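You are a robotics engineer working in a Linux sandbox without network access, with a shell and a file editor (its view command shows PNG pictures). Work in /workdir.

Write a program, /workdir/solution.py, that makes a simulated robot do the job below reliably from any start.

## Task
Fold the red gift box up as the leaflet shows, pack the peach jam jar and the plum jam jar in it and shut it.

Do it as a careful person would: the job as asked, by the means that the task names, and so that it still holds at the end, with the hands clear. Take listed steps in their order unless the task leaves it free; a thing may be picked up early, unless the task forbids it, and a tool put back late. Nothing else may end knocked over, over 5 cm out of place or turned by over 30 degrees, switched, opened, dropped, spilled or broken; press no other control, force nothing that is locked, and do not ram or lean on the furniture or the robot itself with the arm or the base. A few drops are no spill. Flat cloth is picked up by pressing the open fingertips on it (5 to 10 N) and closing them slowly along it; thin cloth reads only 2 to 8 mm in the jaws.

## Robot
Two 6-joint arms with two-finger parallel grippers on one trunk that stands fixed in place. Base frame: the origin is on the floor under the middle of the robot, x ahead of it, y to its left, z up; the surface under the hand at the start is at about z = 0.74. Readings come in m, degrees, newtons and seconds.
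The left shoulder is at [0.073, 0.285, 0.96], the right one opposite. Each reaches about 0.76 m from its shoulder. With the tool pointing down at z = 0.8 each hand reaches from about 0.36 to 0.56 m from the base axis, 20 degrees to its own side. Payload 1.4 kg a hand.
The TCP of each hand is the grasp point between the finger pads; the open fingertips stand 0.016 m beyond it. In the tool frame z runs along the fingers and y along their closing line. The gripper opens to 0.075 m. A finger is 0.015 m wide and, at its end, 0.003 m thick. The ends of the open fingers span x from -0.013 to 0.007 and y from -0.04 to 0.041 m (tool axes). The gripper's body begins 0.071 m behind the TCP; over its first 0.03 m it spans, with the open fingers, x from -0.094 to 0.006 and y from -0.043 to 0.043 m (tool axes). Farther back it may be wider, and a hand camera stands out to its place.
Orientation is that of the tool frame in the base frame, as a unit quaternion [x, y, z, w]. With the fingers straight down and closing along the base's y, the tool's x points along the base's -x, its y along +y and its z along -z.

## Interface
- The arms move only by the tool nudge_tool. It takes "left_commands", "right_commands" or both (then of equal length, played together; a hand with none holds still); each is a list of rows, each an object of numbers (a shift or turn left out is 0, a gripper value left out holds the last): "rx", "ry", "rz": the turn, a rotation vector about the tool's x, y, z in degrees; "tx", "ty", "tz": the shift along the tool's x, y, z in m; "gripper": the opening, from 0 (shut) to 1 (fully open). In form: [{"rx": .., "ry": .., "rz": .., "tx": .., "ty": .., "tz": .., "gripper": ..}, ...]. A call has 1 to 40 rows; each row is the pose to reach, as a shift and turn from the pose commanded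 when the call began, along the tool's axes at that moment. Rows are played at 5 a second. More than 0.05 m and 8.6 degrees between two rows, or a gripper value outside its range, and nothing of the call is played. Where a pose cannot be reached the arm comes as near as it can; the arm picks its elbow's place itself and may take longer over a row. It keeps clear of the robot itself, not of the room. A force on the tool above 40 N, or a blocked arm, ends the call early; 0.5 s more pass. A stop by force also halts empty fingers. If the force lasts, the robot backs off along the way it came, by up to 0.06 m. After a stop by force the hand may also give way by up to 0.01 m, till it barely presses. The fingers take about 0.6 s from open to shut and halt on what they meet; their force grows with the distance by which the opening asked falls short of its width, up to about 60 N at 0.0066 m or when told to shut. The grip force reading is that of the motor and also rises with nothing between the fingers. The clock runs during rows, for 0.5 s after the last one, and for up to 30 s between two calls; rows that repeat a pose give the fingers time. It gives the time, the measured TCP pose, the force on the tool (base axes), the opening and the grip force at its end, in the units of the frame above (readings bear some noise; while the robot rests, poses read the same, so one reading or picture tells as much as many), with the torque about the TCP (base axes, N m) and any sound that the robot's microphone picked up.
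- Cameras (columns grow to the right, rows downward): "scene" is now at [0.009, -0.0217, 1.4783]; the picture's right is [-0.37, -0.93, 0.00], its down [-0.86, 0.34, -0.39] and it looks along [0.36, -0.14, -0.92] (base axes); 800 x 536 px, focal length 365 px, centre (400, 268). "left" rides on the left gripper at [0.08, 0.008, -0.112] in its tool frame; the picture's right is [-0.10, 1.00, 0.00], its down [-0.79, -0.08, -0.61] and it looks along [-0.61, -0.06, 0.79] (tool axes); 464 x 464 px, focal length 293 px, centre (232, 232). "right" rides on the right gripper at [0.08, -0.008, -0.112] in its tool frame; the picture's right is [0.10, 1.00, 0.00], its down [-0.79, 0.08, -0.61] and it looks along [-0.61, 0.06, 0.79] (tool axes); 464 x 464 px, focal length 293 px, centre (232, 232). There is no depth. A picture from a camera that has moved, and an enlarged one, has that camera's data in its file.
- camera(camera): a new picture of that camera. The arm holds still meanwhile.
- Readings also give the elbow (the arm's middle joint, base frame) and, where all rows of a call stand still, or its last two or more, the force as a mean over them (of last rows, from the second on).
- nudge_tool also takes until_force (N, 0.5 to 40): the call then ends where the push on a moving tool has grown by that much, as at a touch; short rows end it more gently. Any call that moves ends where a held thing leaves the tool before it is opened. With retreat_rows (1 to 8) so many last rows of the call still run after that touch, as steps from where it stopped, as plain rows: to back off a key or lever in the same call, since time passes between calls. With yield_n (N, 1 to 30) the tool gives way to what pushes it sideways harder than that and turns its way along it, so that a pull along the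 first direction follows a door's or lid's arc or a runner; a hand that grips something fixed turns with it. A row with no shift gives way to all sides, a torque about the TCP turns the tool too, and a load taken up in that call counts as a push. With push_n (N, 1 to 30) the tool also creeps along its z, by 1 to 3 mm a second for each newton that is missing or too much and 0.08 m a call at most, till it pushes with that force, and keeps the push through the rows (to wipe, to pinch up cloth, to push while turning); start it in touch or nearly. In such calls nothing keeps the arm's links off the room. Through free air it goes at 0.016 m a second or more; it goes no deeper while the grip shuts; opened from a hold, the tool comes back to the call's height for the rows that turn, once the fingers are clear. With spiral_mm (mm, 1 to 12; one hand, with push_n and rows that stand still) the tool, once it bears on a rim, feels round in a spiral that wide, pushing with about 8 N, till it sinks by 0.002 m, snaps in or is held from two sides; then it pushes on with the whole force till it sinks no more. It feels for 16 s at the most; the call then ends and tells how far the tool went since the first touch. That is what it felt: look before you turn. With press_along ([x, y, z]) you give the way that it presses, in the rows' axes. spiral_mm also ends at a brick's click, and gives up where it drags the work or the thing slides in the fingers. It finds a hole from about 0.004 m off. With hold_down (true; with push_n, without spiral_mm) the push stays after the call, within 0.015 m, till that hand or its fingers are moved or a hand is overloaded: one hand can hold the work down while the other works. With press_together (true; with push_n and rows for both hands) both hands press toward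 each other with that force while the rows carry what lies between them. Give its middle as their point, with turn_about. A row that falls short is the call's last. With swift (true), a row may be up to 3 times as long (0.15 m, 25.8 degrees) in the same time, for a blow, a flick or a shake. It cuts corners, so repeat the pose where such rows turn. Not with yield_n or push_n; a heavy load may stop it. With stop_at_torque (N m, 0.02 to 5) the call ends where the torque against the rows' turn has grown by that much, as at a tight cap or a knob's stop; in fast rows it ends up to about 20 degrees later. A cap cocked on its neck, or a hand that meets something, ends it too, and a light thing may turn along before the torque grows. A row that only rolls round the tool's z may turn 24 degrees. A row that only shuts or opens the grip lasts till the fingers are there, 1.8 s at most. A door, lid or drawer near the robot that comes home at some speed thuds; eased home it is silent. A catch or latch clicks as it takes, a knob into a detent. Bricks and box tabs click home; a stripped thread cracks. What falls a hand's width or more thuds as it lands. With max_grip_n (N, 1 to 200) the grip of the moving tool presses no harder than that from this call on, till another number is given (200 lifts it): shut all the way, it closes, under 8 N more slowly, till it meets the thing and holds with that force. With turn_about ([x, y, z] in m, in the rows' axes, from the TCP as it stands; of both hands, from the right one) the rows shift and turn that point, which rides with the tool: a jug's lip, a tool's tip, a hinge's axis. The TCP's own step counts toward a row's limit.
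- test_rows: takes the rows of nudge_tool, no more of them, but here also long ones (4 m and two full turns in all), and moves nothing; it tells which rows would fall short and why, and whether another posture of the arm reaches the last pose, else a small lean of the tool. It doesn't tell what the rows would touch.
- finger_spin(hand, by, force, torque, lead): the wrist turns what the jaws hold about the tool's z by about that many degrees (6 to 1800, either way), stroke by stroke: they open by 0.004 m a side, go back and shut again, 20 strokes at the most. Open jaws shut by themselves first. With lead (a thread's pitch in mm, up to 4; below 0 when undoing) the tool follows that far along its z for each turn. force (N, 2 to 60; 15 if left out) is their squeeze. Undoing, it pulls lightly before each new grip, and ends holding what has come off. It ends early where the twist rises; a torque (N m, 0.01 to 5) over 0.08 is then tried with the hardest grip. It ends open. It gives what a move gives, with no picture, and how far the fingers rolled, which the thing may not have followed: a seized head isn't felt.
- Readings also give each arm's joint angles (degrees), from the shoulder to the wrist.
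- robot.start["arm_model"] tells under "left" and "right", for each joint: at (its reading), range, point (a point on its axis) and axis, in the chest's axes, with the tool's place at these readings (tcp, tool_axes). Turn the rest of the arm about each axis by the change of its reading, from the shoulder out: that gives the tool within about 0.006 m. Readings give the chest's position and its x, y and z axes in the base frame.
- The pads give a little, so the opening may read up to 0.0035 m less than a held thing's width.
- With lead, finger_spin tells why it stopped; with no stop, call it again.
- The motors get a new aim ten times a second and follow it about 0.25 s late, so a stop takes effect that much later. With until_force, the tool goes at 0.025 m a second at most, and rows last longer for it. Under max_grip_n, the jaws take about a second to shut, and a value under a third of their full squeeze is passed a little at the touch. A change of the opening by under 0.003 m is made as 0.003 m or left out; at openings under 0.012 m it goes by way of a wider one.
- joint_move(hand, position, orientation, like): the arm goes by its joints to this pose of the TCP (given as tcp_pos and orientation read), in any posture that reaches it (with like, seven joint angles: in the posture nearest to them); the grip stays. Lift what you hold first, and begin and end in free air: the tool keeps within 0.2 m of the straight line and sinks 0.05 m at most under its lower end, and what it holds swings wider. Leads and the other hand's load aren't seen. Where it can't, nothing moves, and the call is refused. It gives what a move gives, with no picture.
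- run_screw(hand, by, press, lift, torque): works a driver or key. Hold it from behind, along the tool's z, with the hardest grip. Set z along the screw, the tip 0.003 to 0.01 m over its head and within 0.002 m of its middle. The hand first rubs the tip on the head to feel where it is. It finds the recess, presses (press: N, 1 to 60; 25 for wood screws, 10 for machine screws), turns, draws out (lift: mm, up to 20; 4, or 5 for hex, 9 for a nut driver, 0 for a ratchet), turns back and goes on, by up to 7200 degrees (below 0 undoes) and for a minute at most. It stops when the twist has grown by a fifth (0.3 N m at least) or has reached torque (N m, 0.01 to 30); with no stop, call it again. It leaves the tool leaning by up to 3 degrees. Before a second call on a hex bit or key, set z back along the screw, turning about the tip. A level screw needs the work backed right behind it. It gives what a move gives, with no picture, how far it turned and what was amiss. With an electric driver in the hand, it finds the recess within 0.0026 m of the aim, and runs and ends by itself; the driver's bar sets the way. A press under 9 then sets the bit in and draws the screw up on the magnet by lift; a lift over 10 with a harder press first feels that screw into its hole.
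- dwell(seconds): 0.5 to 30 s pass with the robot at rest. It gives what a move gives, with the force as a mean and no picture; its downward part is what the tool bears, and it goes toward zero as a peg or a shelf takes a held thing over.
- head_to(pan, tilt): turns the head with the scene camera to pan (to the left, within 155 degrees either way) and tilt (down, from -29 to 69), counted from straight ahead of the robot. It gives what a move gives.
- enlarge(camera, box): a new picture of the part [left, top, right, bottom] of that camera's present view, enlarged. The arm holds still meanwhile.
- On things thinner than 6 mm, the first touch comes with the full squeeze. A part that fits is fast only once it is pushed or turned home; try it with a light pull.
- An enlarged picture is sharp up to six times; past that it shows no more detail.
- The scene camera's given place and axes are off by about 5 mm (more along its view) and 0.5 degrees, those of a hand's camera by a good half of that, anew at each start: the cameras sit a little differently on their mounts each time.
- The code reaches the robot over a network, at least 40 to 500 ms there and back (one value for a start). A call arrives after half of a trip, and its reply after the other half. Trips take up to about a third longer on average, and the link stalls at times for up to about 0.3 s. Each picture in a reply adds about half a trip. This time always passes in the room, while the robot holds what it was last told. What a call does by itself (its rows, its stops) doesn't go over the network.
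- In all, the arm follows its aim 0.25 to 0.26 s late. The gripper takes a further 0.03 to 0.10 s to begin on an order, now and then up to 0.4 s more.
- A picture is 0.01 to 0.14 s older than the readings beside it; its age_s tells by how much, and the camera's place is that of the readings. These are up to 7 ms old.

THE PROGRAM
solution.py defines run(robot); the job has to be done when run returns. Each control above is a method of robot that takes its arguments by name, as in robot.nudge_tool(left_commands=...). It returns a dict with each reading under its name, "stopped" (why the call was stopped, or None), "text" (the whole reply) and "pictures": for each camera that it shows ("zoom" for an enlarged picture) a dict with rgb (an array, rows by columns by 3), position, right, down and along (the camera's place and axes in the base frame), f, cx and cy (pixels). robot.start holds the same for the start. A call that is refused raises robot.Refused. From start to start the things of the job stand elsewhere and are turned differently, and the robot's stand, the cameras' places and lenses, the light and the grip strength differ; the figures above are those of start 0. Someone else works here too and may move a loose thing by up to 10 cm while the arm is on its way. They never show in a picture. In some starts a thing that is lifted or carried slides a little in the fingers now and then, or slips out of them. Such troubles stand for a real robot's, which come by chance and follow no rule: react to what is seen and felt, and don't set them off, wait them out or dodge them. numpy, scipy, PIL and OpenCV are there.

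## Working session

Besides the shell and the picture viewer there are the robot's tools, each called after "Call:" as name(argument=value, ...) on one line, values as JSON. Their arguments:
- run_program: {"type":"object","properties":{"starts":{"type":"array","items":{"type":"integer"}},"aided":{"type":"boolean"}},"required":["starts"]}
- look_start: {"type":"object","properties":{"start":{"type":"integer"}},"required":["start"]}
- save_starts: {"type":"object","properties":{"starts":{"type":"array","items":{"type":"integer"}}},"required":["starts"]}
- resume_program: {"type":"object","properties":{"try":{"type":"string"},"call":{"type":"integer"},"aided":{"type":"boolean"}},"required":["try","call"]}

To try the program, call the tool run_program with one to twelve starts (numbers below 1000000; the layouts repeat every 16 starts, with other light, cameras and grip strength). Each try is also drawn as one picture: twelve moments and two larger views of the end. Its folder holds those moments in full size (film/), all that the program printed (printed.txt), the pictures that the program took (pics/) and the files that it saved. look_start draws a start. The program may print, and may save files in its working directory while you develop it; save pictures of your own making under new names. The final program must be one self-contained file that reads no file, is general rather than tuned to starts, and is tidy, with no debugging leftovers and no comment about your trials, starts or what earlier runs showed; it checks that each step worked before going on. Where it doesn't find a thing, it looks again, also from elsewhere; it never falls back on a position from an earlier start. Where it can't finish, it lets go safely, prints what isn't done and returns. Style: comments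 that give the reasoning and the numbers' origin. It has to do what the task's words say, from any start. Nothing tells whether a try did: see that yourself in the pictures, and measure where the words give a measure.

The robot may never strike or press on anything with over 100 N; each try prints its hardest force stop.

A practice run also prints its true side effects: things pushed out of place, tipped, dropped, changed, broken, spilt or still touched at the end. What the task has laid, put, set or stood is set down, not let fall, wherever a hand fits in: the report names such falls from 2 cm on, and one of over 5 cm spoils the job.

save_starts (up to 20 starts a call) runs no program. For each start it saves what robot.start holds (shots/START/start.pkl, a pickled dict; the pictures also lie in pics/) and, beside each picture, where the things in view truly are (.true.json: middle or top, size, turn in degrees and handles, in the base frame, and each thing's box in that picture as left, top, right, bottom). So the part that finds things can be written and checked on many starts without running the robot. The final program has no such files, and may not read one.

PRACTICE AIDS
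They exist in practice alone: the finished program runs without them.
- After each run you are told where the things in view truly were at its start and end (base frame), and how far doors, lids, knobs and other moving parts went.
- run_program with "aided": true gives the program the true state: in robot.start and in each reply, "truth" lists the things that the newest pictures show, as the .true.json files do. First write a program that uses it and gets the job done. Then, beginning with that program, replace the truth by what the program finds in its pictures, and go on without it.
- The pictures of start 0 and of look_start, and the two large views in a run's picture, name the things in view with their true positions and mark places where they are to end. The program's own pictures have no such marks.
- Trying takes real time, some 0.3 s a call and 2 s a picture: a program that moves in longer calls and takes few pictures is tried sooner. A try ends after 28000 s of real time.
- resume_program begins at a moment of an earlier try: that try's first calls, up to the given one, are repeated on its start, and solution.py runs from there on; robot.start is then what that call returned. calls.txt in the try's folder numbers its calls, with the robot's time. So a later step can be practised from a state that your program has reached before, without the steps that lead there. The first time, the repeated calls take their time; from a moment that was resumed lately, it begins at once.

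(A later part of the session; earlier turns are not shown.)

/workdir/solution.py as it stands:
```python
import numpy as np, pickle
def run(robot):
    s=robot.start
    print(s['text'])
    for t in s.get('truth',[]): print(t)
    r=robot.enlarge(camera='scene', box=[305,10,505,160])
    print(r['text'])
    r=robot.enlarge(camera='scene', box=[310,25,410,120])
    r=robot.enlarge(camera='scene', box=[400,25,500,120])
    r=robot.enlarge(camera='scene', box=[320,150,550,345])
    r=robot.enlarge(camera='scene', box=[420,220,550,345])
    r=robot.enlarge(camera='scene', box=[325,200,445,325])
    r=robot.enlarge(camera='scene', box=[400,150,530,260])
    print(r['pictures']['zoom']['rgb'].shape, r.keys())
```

Call:
run_program(starts=[1], aided=true)

```text
start 1: the program ran to its end; ended at 1 s after 7 calls; force stops 0; side effects: none; picture: runs/002_start1/film.png
truly, at the start (base frame, m): red gift box middle [0.523, -0.17, 0.741], turned 17.0 degrees; peach jam jar middle [0.41, 0.271, 0.761], turned -102.0 degrees; red gift box inside top [0.522, -0.166, 0.743], turned 17.0 degrees; plum jam jar middle [0.542, -0.447, 0.761], turned -83.0 degrees; red gift box left front ear middle [0.439, -0.289, 0.741], turned to -0.0 degrees (shut 90.0, open 0.0); red gift box tuck flap middle [0.446, 0.083, 0.741], turned to -0.0 degrees (shut 90.0, open 0.0); red gift box left inner wall middle [0.33, -0.229, 0.741], turned to 0.0 degrees (shut 90.0, open 0.0); red gift box left wall top middle [0.365, -0.218, 0.741], turned to 0.0 degrees (shut 90.0, open 0.0); red gift box left outer wall middle [0.401, -0.207, 0.741], turned to -0.0 degrees (shut 90.0, open 0.0)
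truly, at the end (base frame, m): red gift box middle [0.523, -0.17, 0.741], turned 17.0 degrees; peach jam jar middle [0.41, 0.271, 0.761], turned -102.0 degrees; red gift box inside top [0.522, -0.166, 0.743], turned 17.0 degrees; plum jam jar middle [0.542, -0.447, 0.761], turned -83.0 degrees; red gift box left front ear middle [0.439, -0.289, 0.741], turned to -0.0 degrees (shut 90.0, open 0.0); red gift box tuck flap middle [0.446, 0.083, 0.741], turned to -0.0 degrees (shut 90.0, open 0.0); red gift box left inner wall middle [0.33, -0.229, 0.741], turned to 0.0 degrees (shut 90.0, open 0.0); red gift box left wall top middle [0.365, -0.218, 0.741], turned to 0.0 degrees (shut 90.0, open 0.0); red gift box left outer wall middle [0.401, -0.207, 0.741], turned to -0.0 degrees (shut 90.0, open 0.0)
truly, parts that move: red gift box left front ear turns from 90 (shut) to 0 (open) degrees: -0 at the start, -0 to -0 on the way, -0 at the end; red gift box tuck flap turns from 90 (shut) to 0 (open) degrees: -0 at the start, -0 to -0 on the way, -0 at the end; red gift box left inner wall turns from 90 (shut) to 0 (open) degrees: 0 at the start, 0 to 0 on the way, 0 at the end; red gift box left wall top turns from 90 (shut) to 0 (open) degrees: 0 at the start, 0 to 0 on the way, 0 at the end; red gift box left outer wall turns from 90 (shut) to 0 (open) degrees: -0 at the start, -0 to -0 on the way, -0 at the end
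_tcp_pos: [0.2969, 0.4051, 0.9513]
left_orientation: [-0.001, 1.0, 0.007, 0.0]
left_wrist_force: [0.1, 0.1, 0.0]
left_wrist_torque: [-0.04, -0.01, 0.01]
left_grip_width: 0.0749
left_grip_force: 0.1
left_joint angles: [-20.1, 6.2, 0.0, 104.6, 69.0, 90.8, -20.0]
left_elbow: [0.1063, 0.3168, 1.222]
right_tcp_pos: [0.2592, -0.5898, 0.9539]
right_orientation: [0.001, 1.0, -0.006, -0.001]
right_wrist_force: [-0.8, 0.7, 0.4]
right_wrist_torque: [0.01, -0.03, 0.0]
right_grip_width: 0.0749
right_grip_force: 0.1
right_joint angles: [-49.7, 23.4, 0.0, 82.3, 74.0, 90.5, -49.6]
right_elbow: [0.1411, -0.3952, 1.202]
chest position: [-0.0, 0.0001, 0.9601]
chest axes: [[1.0, -0.0002, 0.0], [0.0002, 1.0, 0.0], [0.0, 0.0, 1.0]]
head pan, tilt: [-2.1, 60.2]
{'name': 'red gift box', 'centre': [0.523, -0.17, 0.741], 'size': [0.186, 0.113, 0.003], 'yaw': 17.0, 'tilt': 0, 'foot_top_z': [0.74, 0.743]}
{'name': 'peach jam jar', 'centre': [0.41, 0.271, 0.761], 'size': [0.054, 0.054, 0.042], 'yaw': -102.0, 'tilt': 0, 'foot_top_z': [0.74, 0.782]}
{'name': 'red gift box inside', 'top': [0.522, -0.166, 0.743], 'size': [0.142, 0.086], 'yaw': 17.0}
{'name': 'plum jam jar', 'centre': [0.542, -0.447, 0.761], 'size': [0.054, 0.054, 0.042], 'yaw': -83.0, 'tilt': 0, 'foot_top_z': [0.74, 0.782]}
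{'name': 'red gift box left front ear', 'centre': [0.439, -0.289, 0.741], 'handles': [[0.419, -0.291, 0.741]], 'moves': 'turns', 'axis': [-0.29, 0.96, 0.0], 'pivot': [0.464, -0.284, 0.741], 'now': -0.0, 'shut_open': [90.0, 0.0]}
{'name': 'red gift box tuck flap', 'centre': [0.446, 0.083, 0.741], 'handles': [[0.439, 0.105, 0.741]], 'moves': 'turns', 'axis': [0.96, 0.29, 0.0], 'pivot': [0.455, 0.054, 0.741], 'now': -0.0, 'shut_open': [90.0, 0.0]}
{'name': 'red gift box left inner wall', 'centre': [0.33, -0.229, 0.741], 'handles': [[0.305, -0.237, 0.741]], 'moves': 'turns', 'axis': [-0.29, 0.96, 0.0], 'pivot': [0.362, -0.219, 0.741], 'now': 0.0, 'shut_open': [90.0, 0.0]}
{'name': 'red gift box left wall top', 'centre': [0.365, -0.218, 0.741], 'moves': 'turns', 'axis': [-0.29, 0.96, 0.0], 'pivot': [0.369, -0.217, 0.741], 'now': 0.0, 'shut_open': [90.0, 0.0]}
{'name': 'red gift box left outer wall', 'centre': [0.401, -0.207, 0.741], 'moves': 'turns', 'axis': [-0.29, 0.96, 0.0], 'pivot': [0.434, -0.197, 0.741], 'now': -0.0, 'shut_open': [90.0, 0.0]}
3.57 times; it has an f, cx and cy of its own
(536, 800, 3) dict_keys(['stopped', 'text', '4.87 times; it has an f, cx and cy of its own', 'truth', 'pictures'])
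```

```bash
cd /workdir; ls -R runs | head -60; cat runs/002_start1/calls.txt
```

```text
runs:
002_start1

runs/002_start1:
calls.txt
film
film.png
pics
printed.txt
solution.py

runs/002_start1/film:
00_0s.png
01_0s.png
02_0s.png
03_0s.png
04_0s.png
05_0s.png
06_1s.png
07_1s.png
08_1s.png
09_1s.png
10_1s.png
11_1s.png

runs/002_start1/pics:
000_left.json
000_left.png
000_right.json
000_right.png
000_scene.json
000_scene.png
001_zoom.json
001_zoom.png
002_zoom.json
002_zoom.png
003_zoom.json
003_zoom.png
004_zoom.json
004_zoom.png
005_zoom.json
005_zoom.png
006_zoom.json
006_zoom.png
007_zoom.json
007_zoom.png
1 0.1 s enlarge
2 0.2 s enlarge
3 0.4 s enlarge
4 0.5 s enlarge
5 0.7 s enlarge
6 0.8 s enlarge
7 1.0 s enlarge
```

View /workdir/runs/002_start1/pics/001_zoom.png

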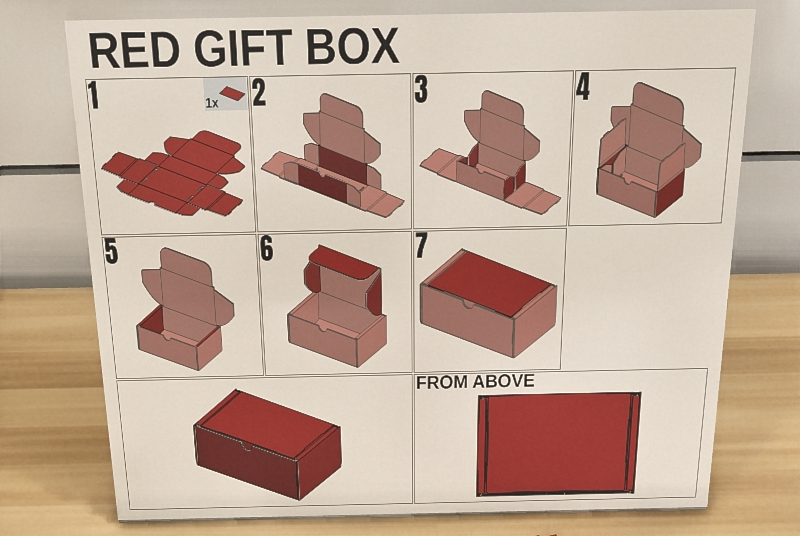

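View /workdir/runs/002_start1/pics/002_zoom.png

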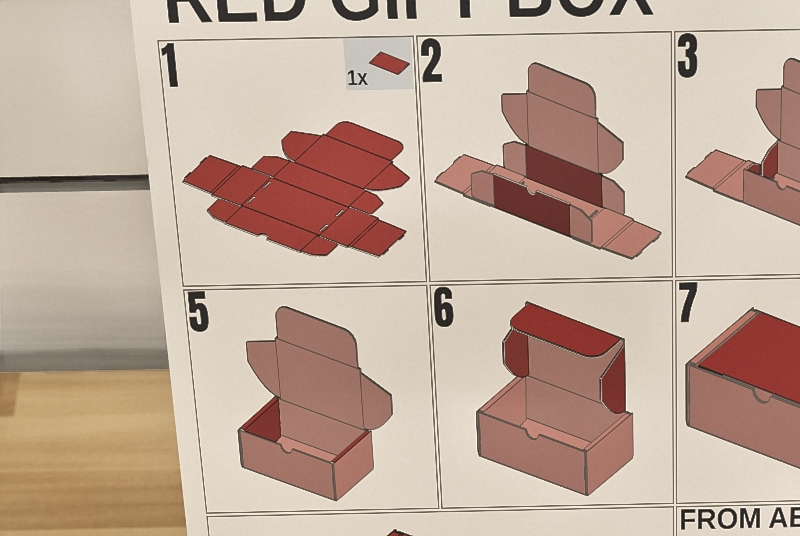

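View /workdir/runs/002_start1/pics/003_zoom.png

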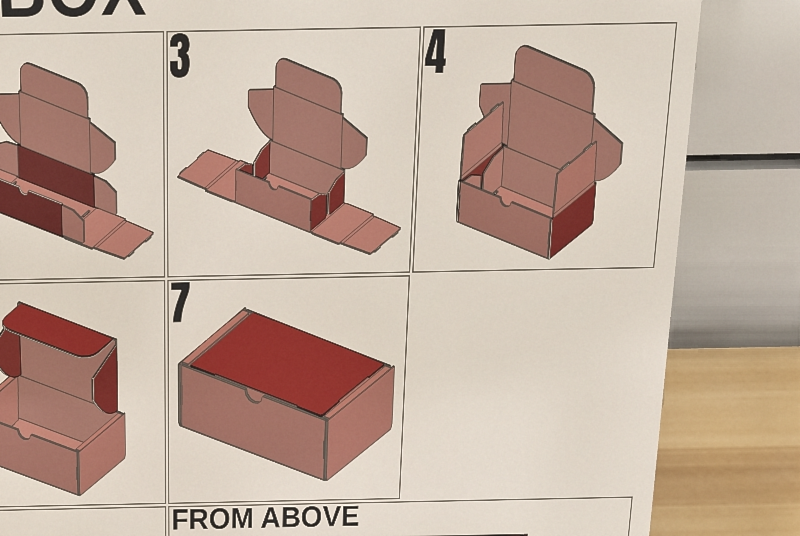

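View /workdir/runs/002_start1/pics/004_zoom.png

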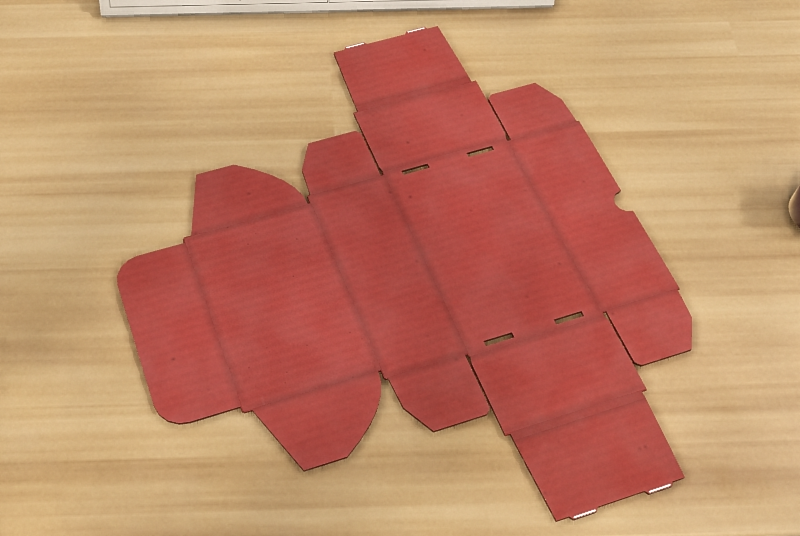

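View /workdir/runs/002_start1/pics/005_zoom.png

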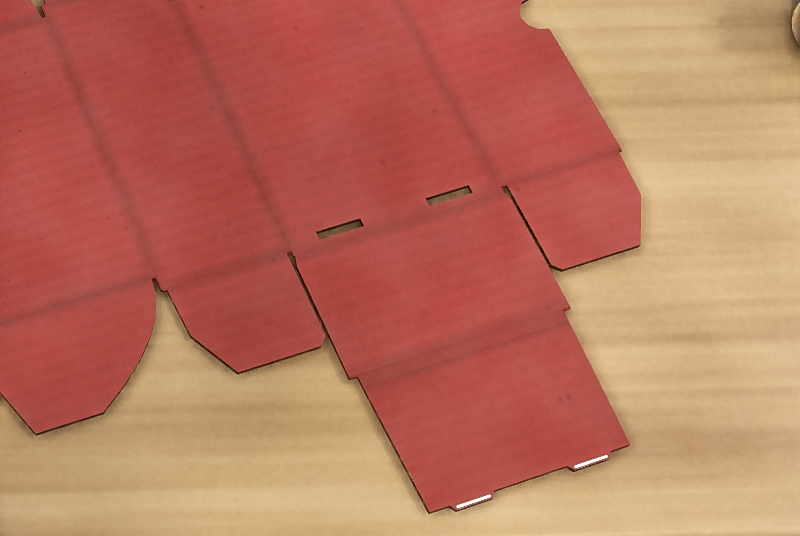

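View /workdir/runs/002_start1/film.png

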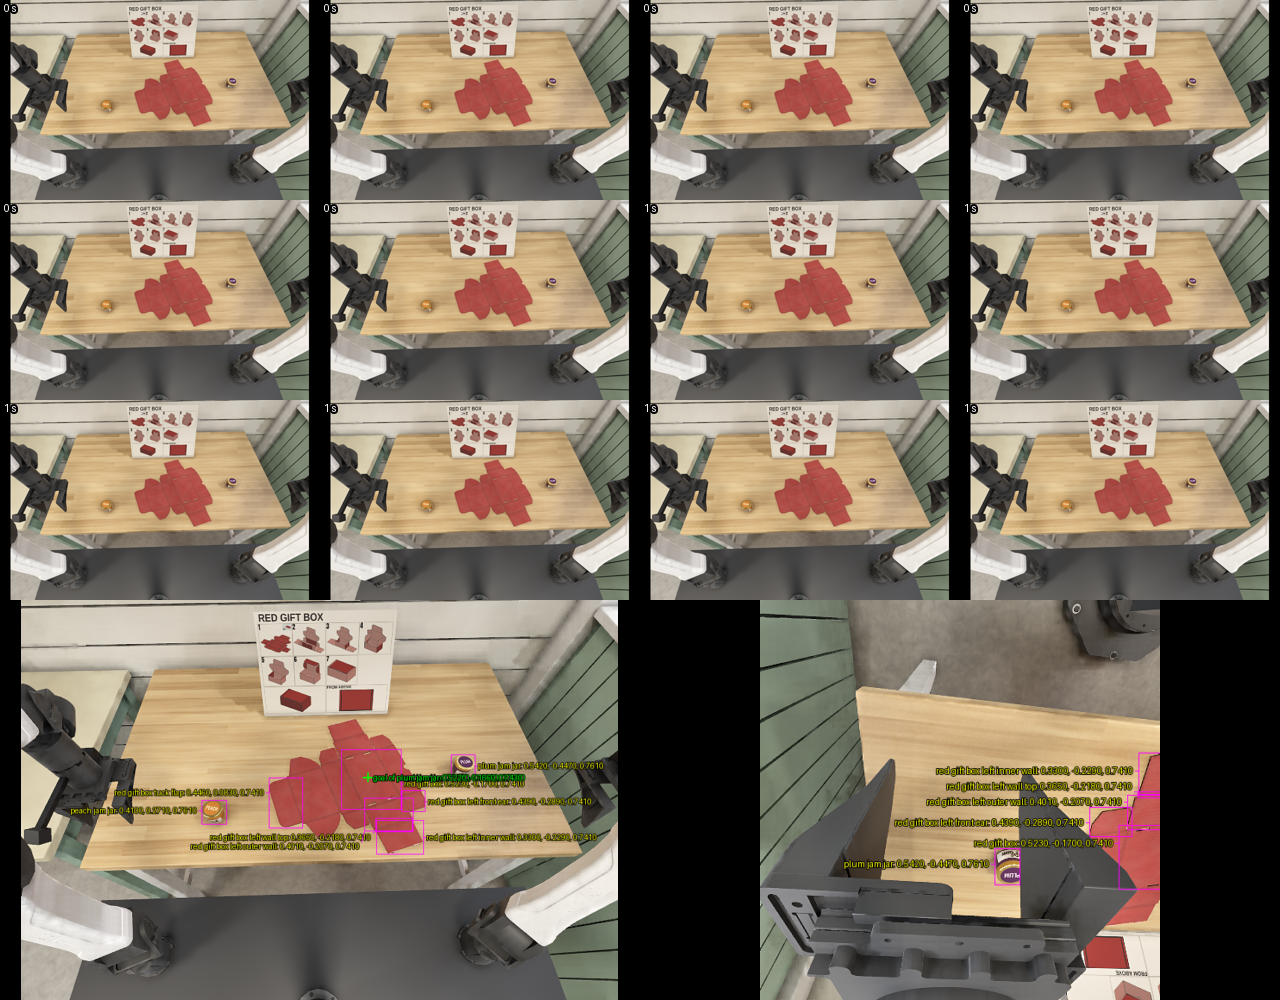

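```bash
cd /workdir; mkdir -p dev; cat > dev/geo.py <<'EOF'
import json, numpy as np, collections
D=collections.defaultdict(lambda: collections.defaultdict(list))
for s in range(16):
    T={}
    for c in ['scene','left','right']:
        for t in json.load(open(f'shots/{s}/pics/000_{c}.true.json'))['things']: T[t['name']]=t
    b=T['red gift box']; a=np.radians(b['yaw']); R=np.array([[np.cos(a),-np.sin(a),0],[np.sin(a),np.cos(a),0],[0,0,1]]); c=np.array(b['centre']); c[2]=.74
    for n,t in T.items():
        if 'moves' in t:
            D[n]['c'].append(R.T@(np.array(t['centre'])-c)); D[n]['p'].append(R.T@(np.array(t['pivot'])-c)); D[n]['a'].append(R.T@np.array(t['axis']))
            if 'handles' in t: D[n]['h'].append(R.T@(np.array(t['handles'][0])-c))
            D[n]['so'].append(t['shut_open'])
for n in sorted(D):
    print(n[13:].ljust(18),len(D[n]['c']),{k:np.round(np.mean(v,0)*(1000 if k in 'cph' else 1),1).tolist() for k,v in D[n].items()})
EOF
python3 dev/geo.py
cat > dev/rect.py <<'EOF'
import json, numpy as np, cv2
def load(p):
    c=json.load(open(p+'.json')); c={k:np.array(v) for k,v in c.items()}; c['rgb']=cv2.imread(p+'.png'); return c
c=load('runs/002_start1/pics/004_zoom')
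a=np.radians(17); ex=np.array([np.cos(a),np.sin(a),0]); ey=np.array([-np.sin(a),np.cos(a),0])
S=2.5
u,v=np.meshgrid(np.arange(-260*S,260*S)/S/1000, np.arange(320*S,-150*S,-1)/S/1000)
P=np.array([.523,-.17,.743])+u[...,None]*ex+v[...,None]*ey-c['position']
z=P@c['along']; mx=(P@c['right'])/z*c['f']+c['cx']; my=(P@c['down'])/z*c['f']+c['cy']
im=cv2.remap(c['rgb'],mx.astype('f4'),my.astype('f4'),cv2.INTER_CUBIC)
for x in range(-250,251,50):
    cv2.line(im,(int((x+260)*S),0),(int((x+260)*S),im.shape[0]),(255,255,0),1); cv2.putText(im,str(x),(int((x+260)*S),15),0,.5,(0,0,0))
for y in range(-150,320,50):
    cv2.line(im,(0,int((320-y)*S)),(im.shape[1],int((320-y)*S)),(255,255,0),1); cv2.putText(im,str(y),(0,int((320-y)*S)),0,.5,(0,0,0))
cv2.imwrite('pics/rect.png',im)
EOF
python3 dev/rect.py
```

```text
back wall          14 {'c': [-0.4, 90.7, 1.0], 'p': [-0.2, 56.7, 1.0], 'a': [1.0, 0.0, 0.0], 'so': [90.0, 0.0]}
front wall         14 {'c': [-0.1, -90.1, 1.0], 'p': [-0.1, -56.3, 1.0], 'a': [-1.0, -0.0, 0.0], 'so': [90.0, 0.0]}
left back ear      15 {'c': [-115.3, 89.2, 1.0], 'p': [-90.3, 91.1, 1.0], 'a': [-0.0, 1.0, 0.0], 'h': [-134.7, 85.1, 1.0], 'so': [90.0, 0.0]}
left front ear     14 {'c': [-115.1, -89.2, 1.0], 'p': [-90.1, -91.3, 1.0], 'a': [-0.0, 1.0, 0.0], 'h': [-134.5, -85.3, 1.0], 'so': [90.0, 0.0]}
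left inner wall    11 {'c': [-201.7, 0.0, 1.0], 'p': [-168.2, -0.1, 1.0], 'a': [-0.0, 1.0, 0.0], 'h': [-227.5, -0.1, 1.0], 'so': [90.0, 0.0]}
left lid wing      8 {'c': [-107.6, 179.4, 1.0], 'p': [-82.4, 177.6, 1.0], 'a': [-0.0, 1.0, 0.0], 'h': [-133.5, 190.2, 1.0], 'so': [90.0, 0.0]}
left outer wall    14 {'c': [-127.7, -0.1, 1.0], 'p': [-93.5, -0.1, 1.0], 'a': [-0.0, 1.0, 0.0], 'so': [90.0, 0.0]}
left wall top      12 {'c': [-165.1, -0.1, 1.0], 'p': [-161.4, -0.1, 1.0], 'a': [-0.0, 1.0, 0.0], 'so': [90.0, 0.0]}
lid                9 {'c': [-0.5, 179.4, 1.0], 'p': [-0.6, 124.6, 1.0], 'a': [1.0, 0.0, 0.0], 'so': [90.0, 0.0]}
right back ear     14 {'c': [114.8, 89.2, 1.0], 'p': [89.6, 91.5, 1.0], 'a': [0.0, -1.0, 0.0], 'h': [134.1, 85.5, 1.0], 'so': [90.0, 0.0]}
right front ear    14 {'c': [115.1, -88.8, 1.0], 'p': [89.8, -91.0, 1.0], 'a': [0.0, -1.0, 0.0], 'h': [134.2, -84.9, 1.0], 'so': [90.0, 0.0]}
right inner wall   10 {'c': [201.4, 0.6, 1.0], 'p': [168.1, 0.4, 1.0], 'a': [0.0, -1.0, 0.0], 'h': [227.3, 0.7, 1.0], 'so': [90.0, 0.0]}
right lid wing     7 {'c': [106.4, 179.9, 1.0], 'p': [81.2, 178.2, 1.0], 'a': [0.0, -1.0, 0.0], 'h': [132.2, 191.0, 1.0], 'so': [90.0, 0.0]}
right outer wall   12 {'c': [127.3, 0.2, 1.0], 'p': [93.3, 0.3, 1.0], 'a': [0.0, -1.0, 0.0], 'so': [90.0, 0.0]}
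right wall top     10 {'c': [164.9, 0.4, 1.0], 'p': [161.1, 0.6, 1.0], 'a': [0.0, -1.0, 0.0], 'so': [90.0, 0.0]}
tuck flap          7 {'c': [-0.9, 264.8, 1.0], 'p': [-0.9, 234.3, 1.0], 'a': [1.0, 0.0, 0.0], 'h': [-1.1, 287.3, 1.0], 'so': [90.0, 0.0]}
```

View /workdir/pics/rect.png

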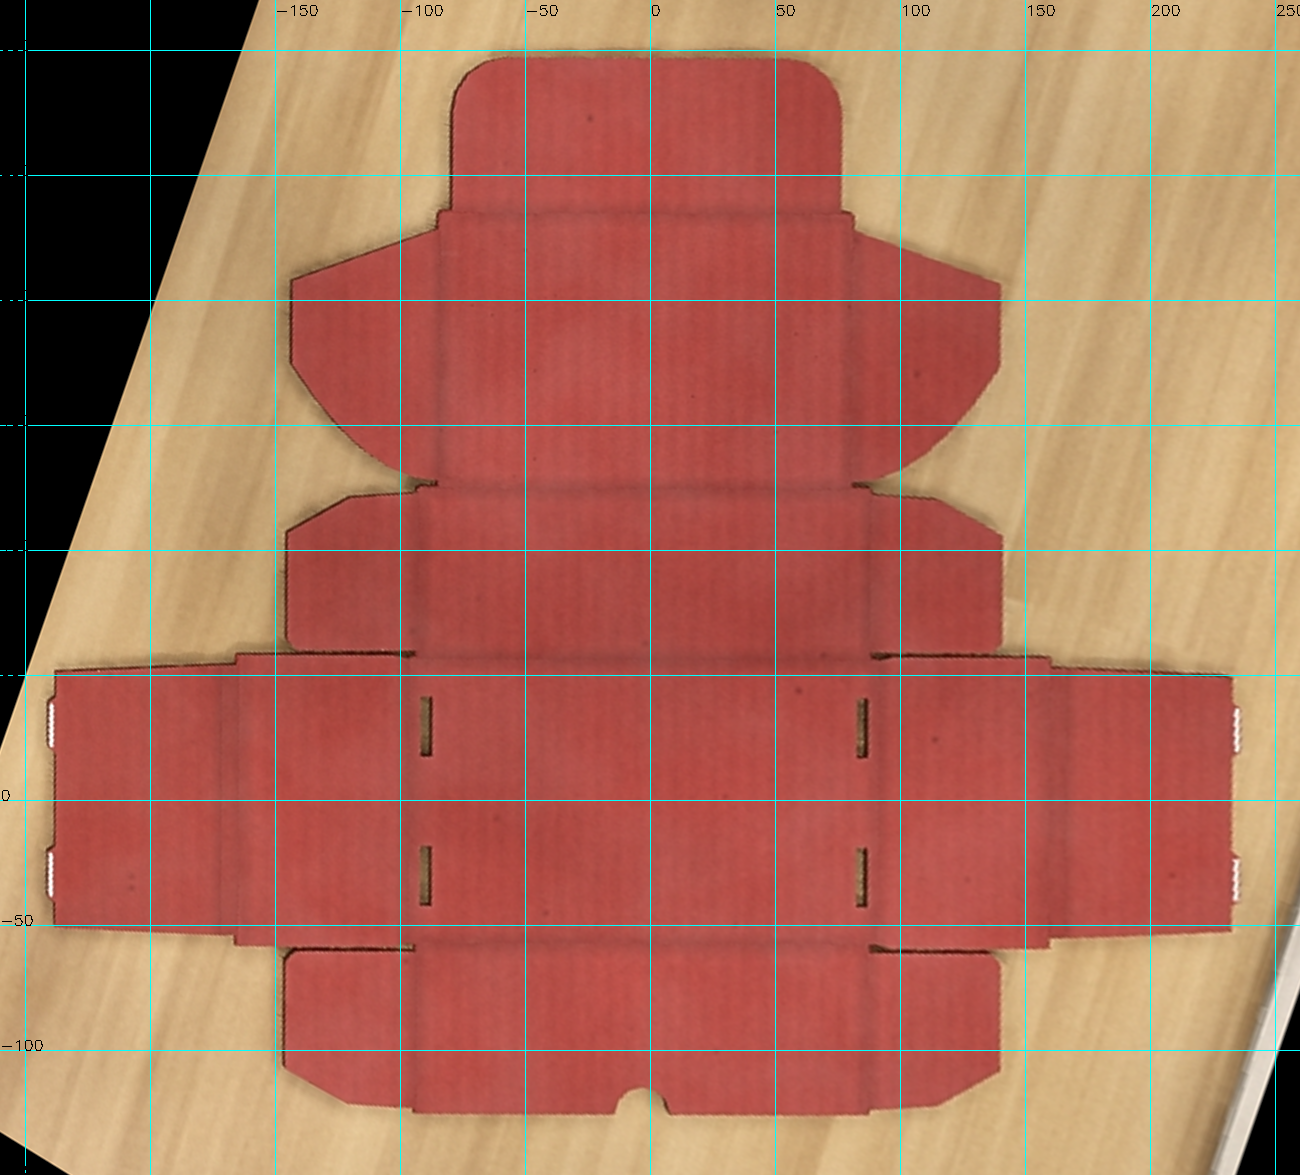

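```bash
cd /workdir; pip list 2>/dev/null | head -50; which gcc g++ cc; cat > dev/lib0.py <<'EOF'
import numpy as np, pickle, time
from scipy.spatial.transform import Rotation as Rot
np.set_printoptions(precision=4, suppress=True, linewidth=200)
def rotz(d): return Rot.from_euler('z',d,degrees=True).as_matrix()
def rv(v): return Rot.from_rotvec(np.radians(v)).as_matrix()
DOWN=np.diag([-1.,1,-1])
class Arm:
    def __init__(s,robot,name):
        s.name=name; st=robot.start
        s.p=np.array(st[name+'_tcp_pos']); s.R=Rot.from_quat(st[name+'_orientation']).as_matrix(); s.g=st[name+'_grip_width']/.075
    def rows(s,wps,step=.02,turn=6):
        out=[]; p,R,g=s.p,s.R,s.g
        for (p1,R1,g1) in wps:
            p1=np.array(p1,float); w=Rot.from_matrix(R.T@R1).as_rotvec()
            n=int(max(1,np.ceil(np.linalg.norm(p1-p)/step),np.ceil(np.degrees(np.linalg.norm(w))/turn)))
            for i in range(1,n+1):
                out.append((p+(p1-p)*i/n,R@Rot.from_rotvec(w*i/n).as_matrix(),g1))
            p,R,g=p1,R1,g1
        return out
    def enc(s,rows):
        o=[]
        for p,R,g in rows:
            t=s.R.T@(p-s.p); w=np.degrees(Rot.from_matrix(s.R.T@R).as_rotvec())
            o.append(dict(tx=float(t[0]),ty=float(t[1]),tz=float(t[2]),rx=float(w[0]),ry=float(w[1]),rz=float(w[2]),gripper=float(min(1,max(0,g)))))
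        return o
class Bot:
    def __init__(s,robot):
        s.r=robot; s.a={n:Arm(robot,n) for n in ('left','right')}; s.last=robot.start
    def move(s,step=.02,turn=6,left=None,right=None,**kw):
        R={n:s.a[n].rows(w,step,turn) for n,w in (('left',left),('right',right)) if w}
        N=max(len(v) for v in R.values())
        for n in R: R[n]+= [R[n][-1]]*(N-len(R[n]))
        for i in range(0,N,40):
            r=s.r.nudge_tool(**{n+'_commands':s.a[n].enc(v[i:i+40]) for n,v in R.items()},**kw)
            s.last=r
            for n,v in R.items(): s.a[n].p,s.a[n].R,s.a[n].g=v[i:i+40][-1]
            if r['stopped']: print('STOP',r['stopped']); break
        return r
    def show(s,n,tag=''):
        r=s.last; a=s.a[n]
        print(tag,n,'t',r['t'],'cmd',a.p,'err',(np.array(r[n+'_tcp_pos'])-a.p)*1000,'rot',np.degrees(Rot.from_matrix(Rot.from_quat(r[n+'_orientation']).as_matrix()@a.R.T).as_rotvec()).round(1),'F',r[n+'_wrist_force'],'w',r[n+'_grip_width'],r[n+'_joint angles'])
    def zoom(s,P,half,cam=None):
        c=cam or s.scene; d=np.array(P)-c['position']; z=d@c['along']
        x=d@c['right']/z*c['f']+c['cx']; y=d@c['down']/z*c['f']+c['cy']; h=half/z*c['f']
        return s.r.enlarge(camera='scene',box=[int(max(0,x-h*1.49)),int(max(0,y-h)),int(min(800,x+h*1.49)),int(min(536,y+h))])
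EOF
cat > dev/e1.py <<'EOF'
def run(robot):
    b=Bot(robot)
    r=robot.head_to(pan=0,tilt=55); print(r['text'],r.keys(),list(r['pictures']))
    r=robot.camera(camera='scene'); b.scene=r['pictures']['scene']; print(r['text'],r.keys())
    P=np.array([.36,-.05,.98])
    r=b.move(right=[(P,DOWN,1)],left=[([.3,.4,.98],DOWN,1)],step=.04); print(r['text'],r.keys(),list(r['pictures'])); b.show('right')
    # look at the hand from its sides
    look=(P-b.scene['position']); look/=np.linalg.norm(look)
    z=np.array([0,1.,0]); z-=look*(z@look); z/=np.linalg.norm(z)
    for g in (1,0):
      for roll in (0,90,180) if g else (180,90,0):
        x=look.copy()*-1; y=np.cross(z,x)
        R=np.c_[x,y,z]@rotz(roll-0)
        print(robot.test_rows(right_commands=b.a['right'].enc([(P,R,g)]))['text'])
        b.move(right=[(P,R,g)],turn=8); b.show('right',f'roll {roll}')
        b.zoom(P-z*.06-R[:,0]*.02,.085)
      robot.camera(camera='right')
EOF
cat dev/lib0.py dev/e1.py > solution.py
```

```text
which: no gcc in (/usr/local/sbin:/usr/local/bin:/usr/sbin:/usr/bin:/sbin:/bin)
which: no g++ in (/usr/local/sbin:/usr/local/bin:/usr/sbin:/usr/bin:/sbin:/bin)
which: no cc in (/usr/local/sbin:/usr/local/bin:/usr/sbin:/usr/bin:/sbin:/bin)
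```

Call:
run_program(starts=[2], aided=true)

```text
start 2: the program ran to its end; ended at 16 s after 23 calls; force stops 0; side effects: none; picture: runs/003_start2/film.png
truly, at the start (base frame, m): red gift box middle [0.408, -0.059, 0.741], turned -94.0 degrees; peach jam jar middle [0.488, 0.273, 0.761], turned -65.0 degrees; red gift box inside top [0.412, -0.059, 0.743], turned -94.0 degrees; plum jam jar middle [0.243, -0.339, 0.761], turned -74.0 degrees; red gift box right front ear middle [0.312, -0.168, 0.741], turned to -0.0 degrees (shut 90.0, open 0.0); red gift box right wall top middle [0.397, -0.223, 0.741], turned to 0.0 degrees (shut 90.0, open 0.0); red gift box right inner wall middle [0.395, -0.26, 0.741], turned to 0.0 degrees (shut 90.0, open 0.0); red gift box right outer wall middle [0.4, -0.186, 0.741], turned to -0.0 degrees (shut 90.0, open 0.0); red gift box right back ear middle [0.489, -0.179, 0.741], turned to 0.0 degrees (shut 90.0, open 0.0); red gift box front wall middle [0.318, -0.053, 0.741], turned to 0.0 degrees (shut 90.0, open 0.0); red gift box back wall middle [0.498, -0.064, 0.741], turned to -0.0 degrees (shut 90.0, open 0.0); red gift box right lid wing middle [0.58, -0.177, 0.741], turned to 0.0 degrees (shut 90.0, open 0.0); red gift box left front ear middle [0.326, 0.062, 0.741], turned to -0.0 degrees (shut 90.0, open 0.0); red gift box lid middle [0.587, -0.07, 0.741], turned to -0.0 degrees (shut 90.0, open 0.0); red gift box left outer wall middle [0.416, 0.069, 0.741], turned to -0.0 degrees (shut 90.0, open 0.0); red gift box left back ear middle [0.504, 0.051, 0.741], turned to 0.0 degrees (shut 90.0, open 0.0)
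truly, at the end (base frame, m): red gift box middle [0.408, -0.059, 0.741], turned -94.0 degrees; peach jam jar middle [0.488, 0.273, 0.761], turned -65.0 degrees; red gift box inside top [0.412, -0.059, 0.743], turned -94.0 degrees; plum jam jar middle [0.243, -0.339, 0.761], turned -74.0 degrees; red gift box front wall middle [0.318, -0.053, 0.741], turned to 0.0 degrees (shut 90.0, open 0.0); red gift box right front ear middle [0.312, -0.168, 0.741], turned to -0.0 degrees (shut 90.0, open 0.0); red gift box left front ear middle [0.326, 0.062, 0.741], turned to -0.0 degrees (shut 90.0, open 0.0); red gift box right outer wall middle [0.4, -0.186, 0.741], turned to -0.0 degrees (shut 90.0, open 0.0); red gift box back wall middle [0.498, -0.064, 0.741], turned to -0.0 degrees (shut 90.0, open 0.0); red gift box left outer wall middle [0.416, 0.069, 0.741], turned to -0.0 degrees (shut 90.0, open 0.0); red gift box right wall top middle [0.397, -0.223, 0.741], turned to 0.0 degrees (shut 90.0, open 0.0); red gift box right back ear middle [0.489, -0.179, 0.741], turned to 0.0 degrees (shut 90.0, open 0.0); red gift box left wall top middle [0.418, 0.106, 0.741], turned to 0.0 degrees (shut 90.0, open 0.0); red gift box left back ear middle [0.504, 0.051, 0.741], turned to 0.0 degrees (shut 90.0, open 0.0); red gift box right inner wall middle [0.395, -0.26, 0.741], turned to 0.0 degrees (shut 90.0, open 0.0); red gift box left inner wall middle [0.42, 0.143, 0.741], turned to 0.0 degrees (shut 90.0, open 0.0)
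truly, parts that move: red gift box right front ear turns from 90 (shut) to 0 (open) degrees: -0 at the start, -0 to -0 on the way, -0 at the end; red gift box right wall top turns from 90 (shut) to 0 (open) degrees: 0 at the start, 0 to 0 on the way, 0 at the end; red gift box right inner wall turns from 90 (shut) to 0 (open) degrees: 0 at the start, 0 to 0 on the way, 0 at the end; red gift box right outer wall turns from 90 (shut) to 0 (open) degrees: -0 at the start, -0 to -0 on the way, -0 at the end; red gift box right back ear turns from 90 (shut) to 0 (open) degrees: 0 at the start, 0 to 0 on the way, 0 at the end; red gift box front wall turns from 90 (shut) to 0 (open) degrees: 0 at the start, 0 to 0 on the way, 0 at the end; red gift box back wall turns from 90 (shut) to 0 (open) degrees: -0 at the start, -0 to -0 on the way, -0 at the end; red gift box right lid wing turns from 90 (shut) to 0 (open) degrees: 0 at the start, 0 to 0 on the way, 0 at the end
-140.0]
right joints allow a turn about the tool's z of: [80.0, -10.0]
chest position: [0.0002, 0.0001, 0.96]
chest axes: [[1.0, 0.0, 0.0], [0.0, 1.0, 0.0], [0.0, 0.0, 1.0]]
head pan, tilt: [0.0, 55.1] dict_keys(['stopped', 'text', 't', 'left_tcp_pos', 'left_orientation', 'left_wrist_force', 'left_wrist_torque', 'left_grip_width', 'left_grip_force', 'left_joint angles', 'left_elbow', 'right_tcp_pos', 'right_orientation', 'right_wrist_force', 'right_wrist_torque', 'right_grip_width', 'right_grip_force', 'right_joint angles', 'right_elbow', "left joints allow a turn about the tool's z of", "right joints allow a turn about the tool's z of", 'chest position', 'chest axes', 'head pan, tilt', 'truth', 'pictures']) []
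 right t 3.1 cmd [ 0.36 -0.05  0.98] err [-0.3  0.7 -0.2] rot [0.3 0.  0.1] F [-2.6, -2.3, -1.6] w 0.0751 [36.0, 36.4, 0.0, 56.5, 86.9, 89.7, 35.9]
right hand would fall short: row 1 (row 1: joint 6 at its end (1 is at the shoulder); short by 0.001 m and 5.0 degrees; no clear posture reaches the last pose from here; it does with the tool turned by [-8.0, 1.0, 13.0] degrees about the base axes)
roll 0 right t 6.4 cmd [ 0.36 -0.05  0.98] err [ 2.4 -0.4  1. ] rot [-4.  -2.   1.7] F [0.4, 0.4, 0.7] w 0.0751 [13.8, 21.8, 0.0, 135.3, -39.0, 16.7, 117.7]
right hand would fall short: row 1 (row 1: joint 6 at its end (1 is at the shoulder); short by 0.001 m and 88.0 degrees; no clear posture reaches the last pose from here)
roll 90 right t 7.3 cmd [ 0.36 -0.05  0.98] err [ 0.4 -2.7 -2.1] rot [ -5.6 -87.5  11.4] F [-0.3, -0.1, 0.4] w 0.0751 [13.5, 21.6, 0.0, 135.2, -34.8, 15.9, 118.0]
right hand would fall short: row 1 (row 1: joint 6 at its end (1 is at the shoulder); short by 0.001 m and 88.0 degrees; no clear posture reaches the last pose from here)
roll 180 right t 8.2 cmd [ 0.36 -0.05  0.98] err [ 0.9 -4.9 -2.7] rot [  -3.6 -173.4   20. ] F [-0.2, 0.1, 0.0] w 0.0751 [13.1, 21.0, 0.0, 134.4, -29.3, 15.6, 117.7]
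every row is in reach
roll 180 right t 9.7 cmd [ 0.36 -0.05  0.98] err [ 1.4 -4.9 -2.6] rot [  -3.6 -173.2   20.2] F [-0.3, -0.2, -0.5] w 0.0 [13.1, 20.9, 0.0, 134.1, -28.5, 15.6, 117.4]
every row is in reach
roll 90 right t 12.8 cmd [ 0.36 -0.05  0.98] err [ 2.4 -7.4 -1. ] rot [  -4.1 -173.3   19.9] F [2.3, -0.2, -0.8] w 0.0 [13.4, 14.6, 0.0, 125.2, -15.2, 16.0, 29.3]
every row is in reach
roll 0 right t 15.9 cmd [ 0.36 -0.05  0.98] err [ 2.2 -6.2 -0.8] rot [  -3.6 -173.6   19.6] F [1.1, 0.0, 0.1] w 0.0 [16.8, 1.0, 0.0, 137.9, -19.9, 18.5, -55.1]
```

```bash
cd /workdir; cut -c1-400 runs/003_start2/printed.txt | head -90; cat runs/003_start2/calls.txt | cut -c1-200; ls runs/003_start2/pics; cat > dev/mont.py <<'EOF'
import sys, glob
from PIL import Image, ImageDraw
def mont(files,out,cols=2,w=800):
    ims=[Image.open(f).convert('RGB') for f in files]
    h=max(int(i.height*w/i.width) for i in ims)
    rows=(len(ims)+cols-1)//cols
    M=Image.new('RGB',(cols*w,rows*h))
    for k,(i,f) in enumerate(zip(ims,files)):
        i=i.resize((w,int(i.height*w/i.width)),Image.LANCZOS); ImageDraw.Draw(i).text((3,3),f.split('/')[-1],fill=(255,255,0))
        M.paste(i,((k%cols)*w,(k//cols)*h))
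    M.save(out)
if __name__=='__main__':
    mont(sys.argv[3:],'pics/m.png',int(sys.argv[1]),int(sys.argv[2]))
EOF
python3 dev/mont.py 2 800 runs/003_start2/pics/*zoom.png
```

```text
t: 1.3
left_tcp_pos: [0.2793, 0.4358, 0.9956]
left_orientation: [-0.001, 1.0, 0.006, 0.0]
left_wrist_force: [-0.2, -0.2, 0.0]
left_wrist_torque: [-0.02, 0.01, 0.01]
left_grip_width: 0.0751
left_grip_force: 0.1
left_joint angles: [-27.0, 5.0, 0.0, 95.8, 78.9, 90.6, -26.9]
left_elbow: [0.0981, 0.3201, 1.223]
right_tcp_pos: [0.3281, -0.2196, 0.9722]
right_orientation: [0.001, 1.0, 0.003, 0.0]
right_wrist_force: [0.1, 0.2, 0.3]
right_wrist_torque: [0.01, -0.03, -0.03]
right_grip_width: 0.0751
right_grip_force: 0.0
right_joint angles: [14.3, 10.9, 0.0, 94.4, 74.6, 89.7, 14.4]
right_elbow: [0.1281, -0.2831, 1.2189]
chest position: [0.0002, 0.0001, 0.96]
chest axes: [[1.0, 0.0, 0.0], [0.0, 1.0, 0.0], [0.0, 0.0, 1.0]]
head pan, tilt: [0.0, 55.1] dict_keys(['stopped', 'text', 't', 'left_tcp_pos', 'left_orientation', 'left_wrist_force', 'left_wrist_torque', 'left_grip_width', 'left_grip_force', 'left_joint angles', 'left_elbow', 'right_tcp_pos', 'right_orientation', 'right_wrist_force', 'right_wrist_torque', 'right_grip_width', 'right_grip_force', 'right_joint angles', 'right_elbow', 'chest position', 'chest axes
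taken dict_keys(['stopped', 'text', 'taken', 'truth', 'pictures'])
t: 3.1
left_tcp_pos: [0.2999, 0.4011, 0.9821]
left_orientation: [0.0, 1.0, 0.003, 0.003]
left_wrist_force: [0.3, -0.3, 0.3]
left_wrist_torque: [-0.02, -0.01, 0.0]
left_grip_width: 0.0751
left_grip_force: 0.0
left_joint angles: [-19.5, 6.0, 0.0, 97.8, 75.9, 90.2, -19.5]
left_elbow: [0.1049, 0.316, 1.223]
right_tcp_pos: [0.3597, -0.0493, 0.9798]
right_orientation: [-0.001, 1.0, 0.003, 0.0]
right_wrist_force: [-2.6, -2.3, -1.6]
right_wrist_torque: [0.04, -0.04, -0.02]
right_grip_width: 0.0751
right_grip_force: 0.1
right_joint angles: [36.0, 36.4, 0.0, 56.5, 86.9, 89.7, 35.9]
right_elbow: [0.2031, -0.1962, 1.1718]
left joints allow a turn about the tool's z of: [100.0, -140.0]
right joints allow a turn about the tool's z of: [80.0, -10.0]
chest position: [0.0002, 0.0001, 0.96]
chest axes: [[1.0, 0.0, 0.0], [0.0, 1.0, 0.0], [0.0, 0.0, 1.0]]
head pan, tilt: [0.0, 55.1] dict_keys(['stopped', 'text', 't', 'left_tcp_pos', 'left_orientation', 'left_wrist_force', 'left_wrist_torque', 'left_grip_width', 'left_grip_force', 'left_joint angles', 'left_elbow', 'right_tcp_pos', 'right_orientation', 'right_wrist_force', 'right_wrist_torque', 'right_grip_width', 'right_grip_force', 'right_joint angles', 'right_elbow', "left joints allow a turn abo
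 right t 3.1 cmd [ 0.36 -0.05  0.98] err [-0.3  0.7 -0.2] rot [0.3 0.  0.1] F [-2.6, -2.3, -1.6] w 0.0751 [36.0, 36.4, 0.0, 56.5, 86.9, 89.7, 35.9]
right hand would fall short: row 1 (row 1: joint 6 at its end (1 is at the shoulder); short by 0.001 m and 5.0 degrees; no clear posture reaches the last pose from here; it does with the tool turned by [-8.0, 1.0, 13.0] degrees about the base axes)
roll 0 right t 6.4 cmd [ 0.36 -0.05  0.98] err [ 2.4 -0.4  1. ] rot [-4.  -2.   1.7] F [0.4, 0.4, 0.7] w 0.0751 [13.8, 21.8, 0.0, 135.3, -39.0, 16.7, 117.7]
right hand would fall short: row 1 (row 1: joint 6 at its end (1 is at the shoulder); short by 0.001 m and 88.0 degrees; no clear posture reaches the last pose from here)
roll 90 right t 7.3 cmd [ 0.36 -0.05  0.98] err [ 0.4 -2.7 -2.1] rot [ -5.6 -87.5  11.4] F [-0.3, -0.1, 0.4] w 0.0751 [13.5, 21.6, 0.0, 135.2, -34.8, 15.9, 118.0]
right hand would fall short: row 1 (row 1: joint 6 at its end (1 is at the shoulder); short by 0.001 m and 88.0 degrees; no clear posture reaches the last pose from here)
roll 180 right t 8.2 cmd [ 0.36 -0.05  0.98] err [ 0.9 -4.9 -2.7] rot [  -3.6 -173.4   20. ] F [-0.2, 0.1, 0.0] w 0.0751 [13.1, 21.0, 0.0, 134.4, -29.3, 15.6, 117.7]
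every row is in reach
roll 180 right t 9.7 cmd [ 0.36 -0.05  0.98] err [ 1.4 -4.9 -2.6] rot [  -3.6 -173.2   20.2] F [-0.3, -0.2, -0.5] w 0.0 [13.1, 20.9, 0.0, 134.1, -28.5, 15.6, 117.4]
every row is in reach
roll 90 right t 12.8 cmd [ 0.36 -0.05  0.98] err [ 2.4 -7.4 -1. ] rot [  -4.1 -173.3   19.9] F [2.3, -0.2, -0.8] w 0.0 [13.4, 14.6, 0.0, 125.2, -15.2, 16.0, 29.3]
every row is in reach
roll 0 right t 15.9 cmd [ 0.36 -0.05  0.98] err [ 2.2 -6.2 -0.8] rot [  -3.6 -173.6   19.6] F [1.1, 0.0, 0.1] w 0.0 [16.8, 1.0, 0.0, 137.9, -19.9, 18.5, -55.1]
1 1.3 s head_to
2 1.3 s camera
3 3.1 s nudge_tool
4 3.2 s test_rows
5 6.4 s nudge_tool
6 6.4 s enlarge
7 6.5 s test_rows
8 7.3 s nudge_tool
9 7.4 s enlarge
10 7.5 s test_rows
11 8.2 s nudge_tool
12 8.3 s enlarge
13 8.4 s camera
14 8.5 s test_rows
15 9.7 s nudge_tool
16 9.7 s enlarge
17 9.8 s test_rows
18 12.8 s nudge_tool
19 12.8 s enlarge
20 12.9 s test_rows
21 15.9 s nudge_tool
22 16.0 s enlarge
23 16.1 s camera
000_left.json
000_left.png
000_right.json
000_right.png
000_scene.json
000_scene.png
002_scene.json
002_scene.png
007_zoom.json
007_zoom.png
010_zoom.json
010_zoom.png
013_zoom.json
013_zoom.png
014_right.json
014_right.png
017_zoom.json
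017_zoom.png
021_zoom.json
021_zoom.png
024_zoom.json
024_zoom.png
025_right.json
025_right.png
```

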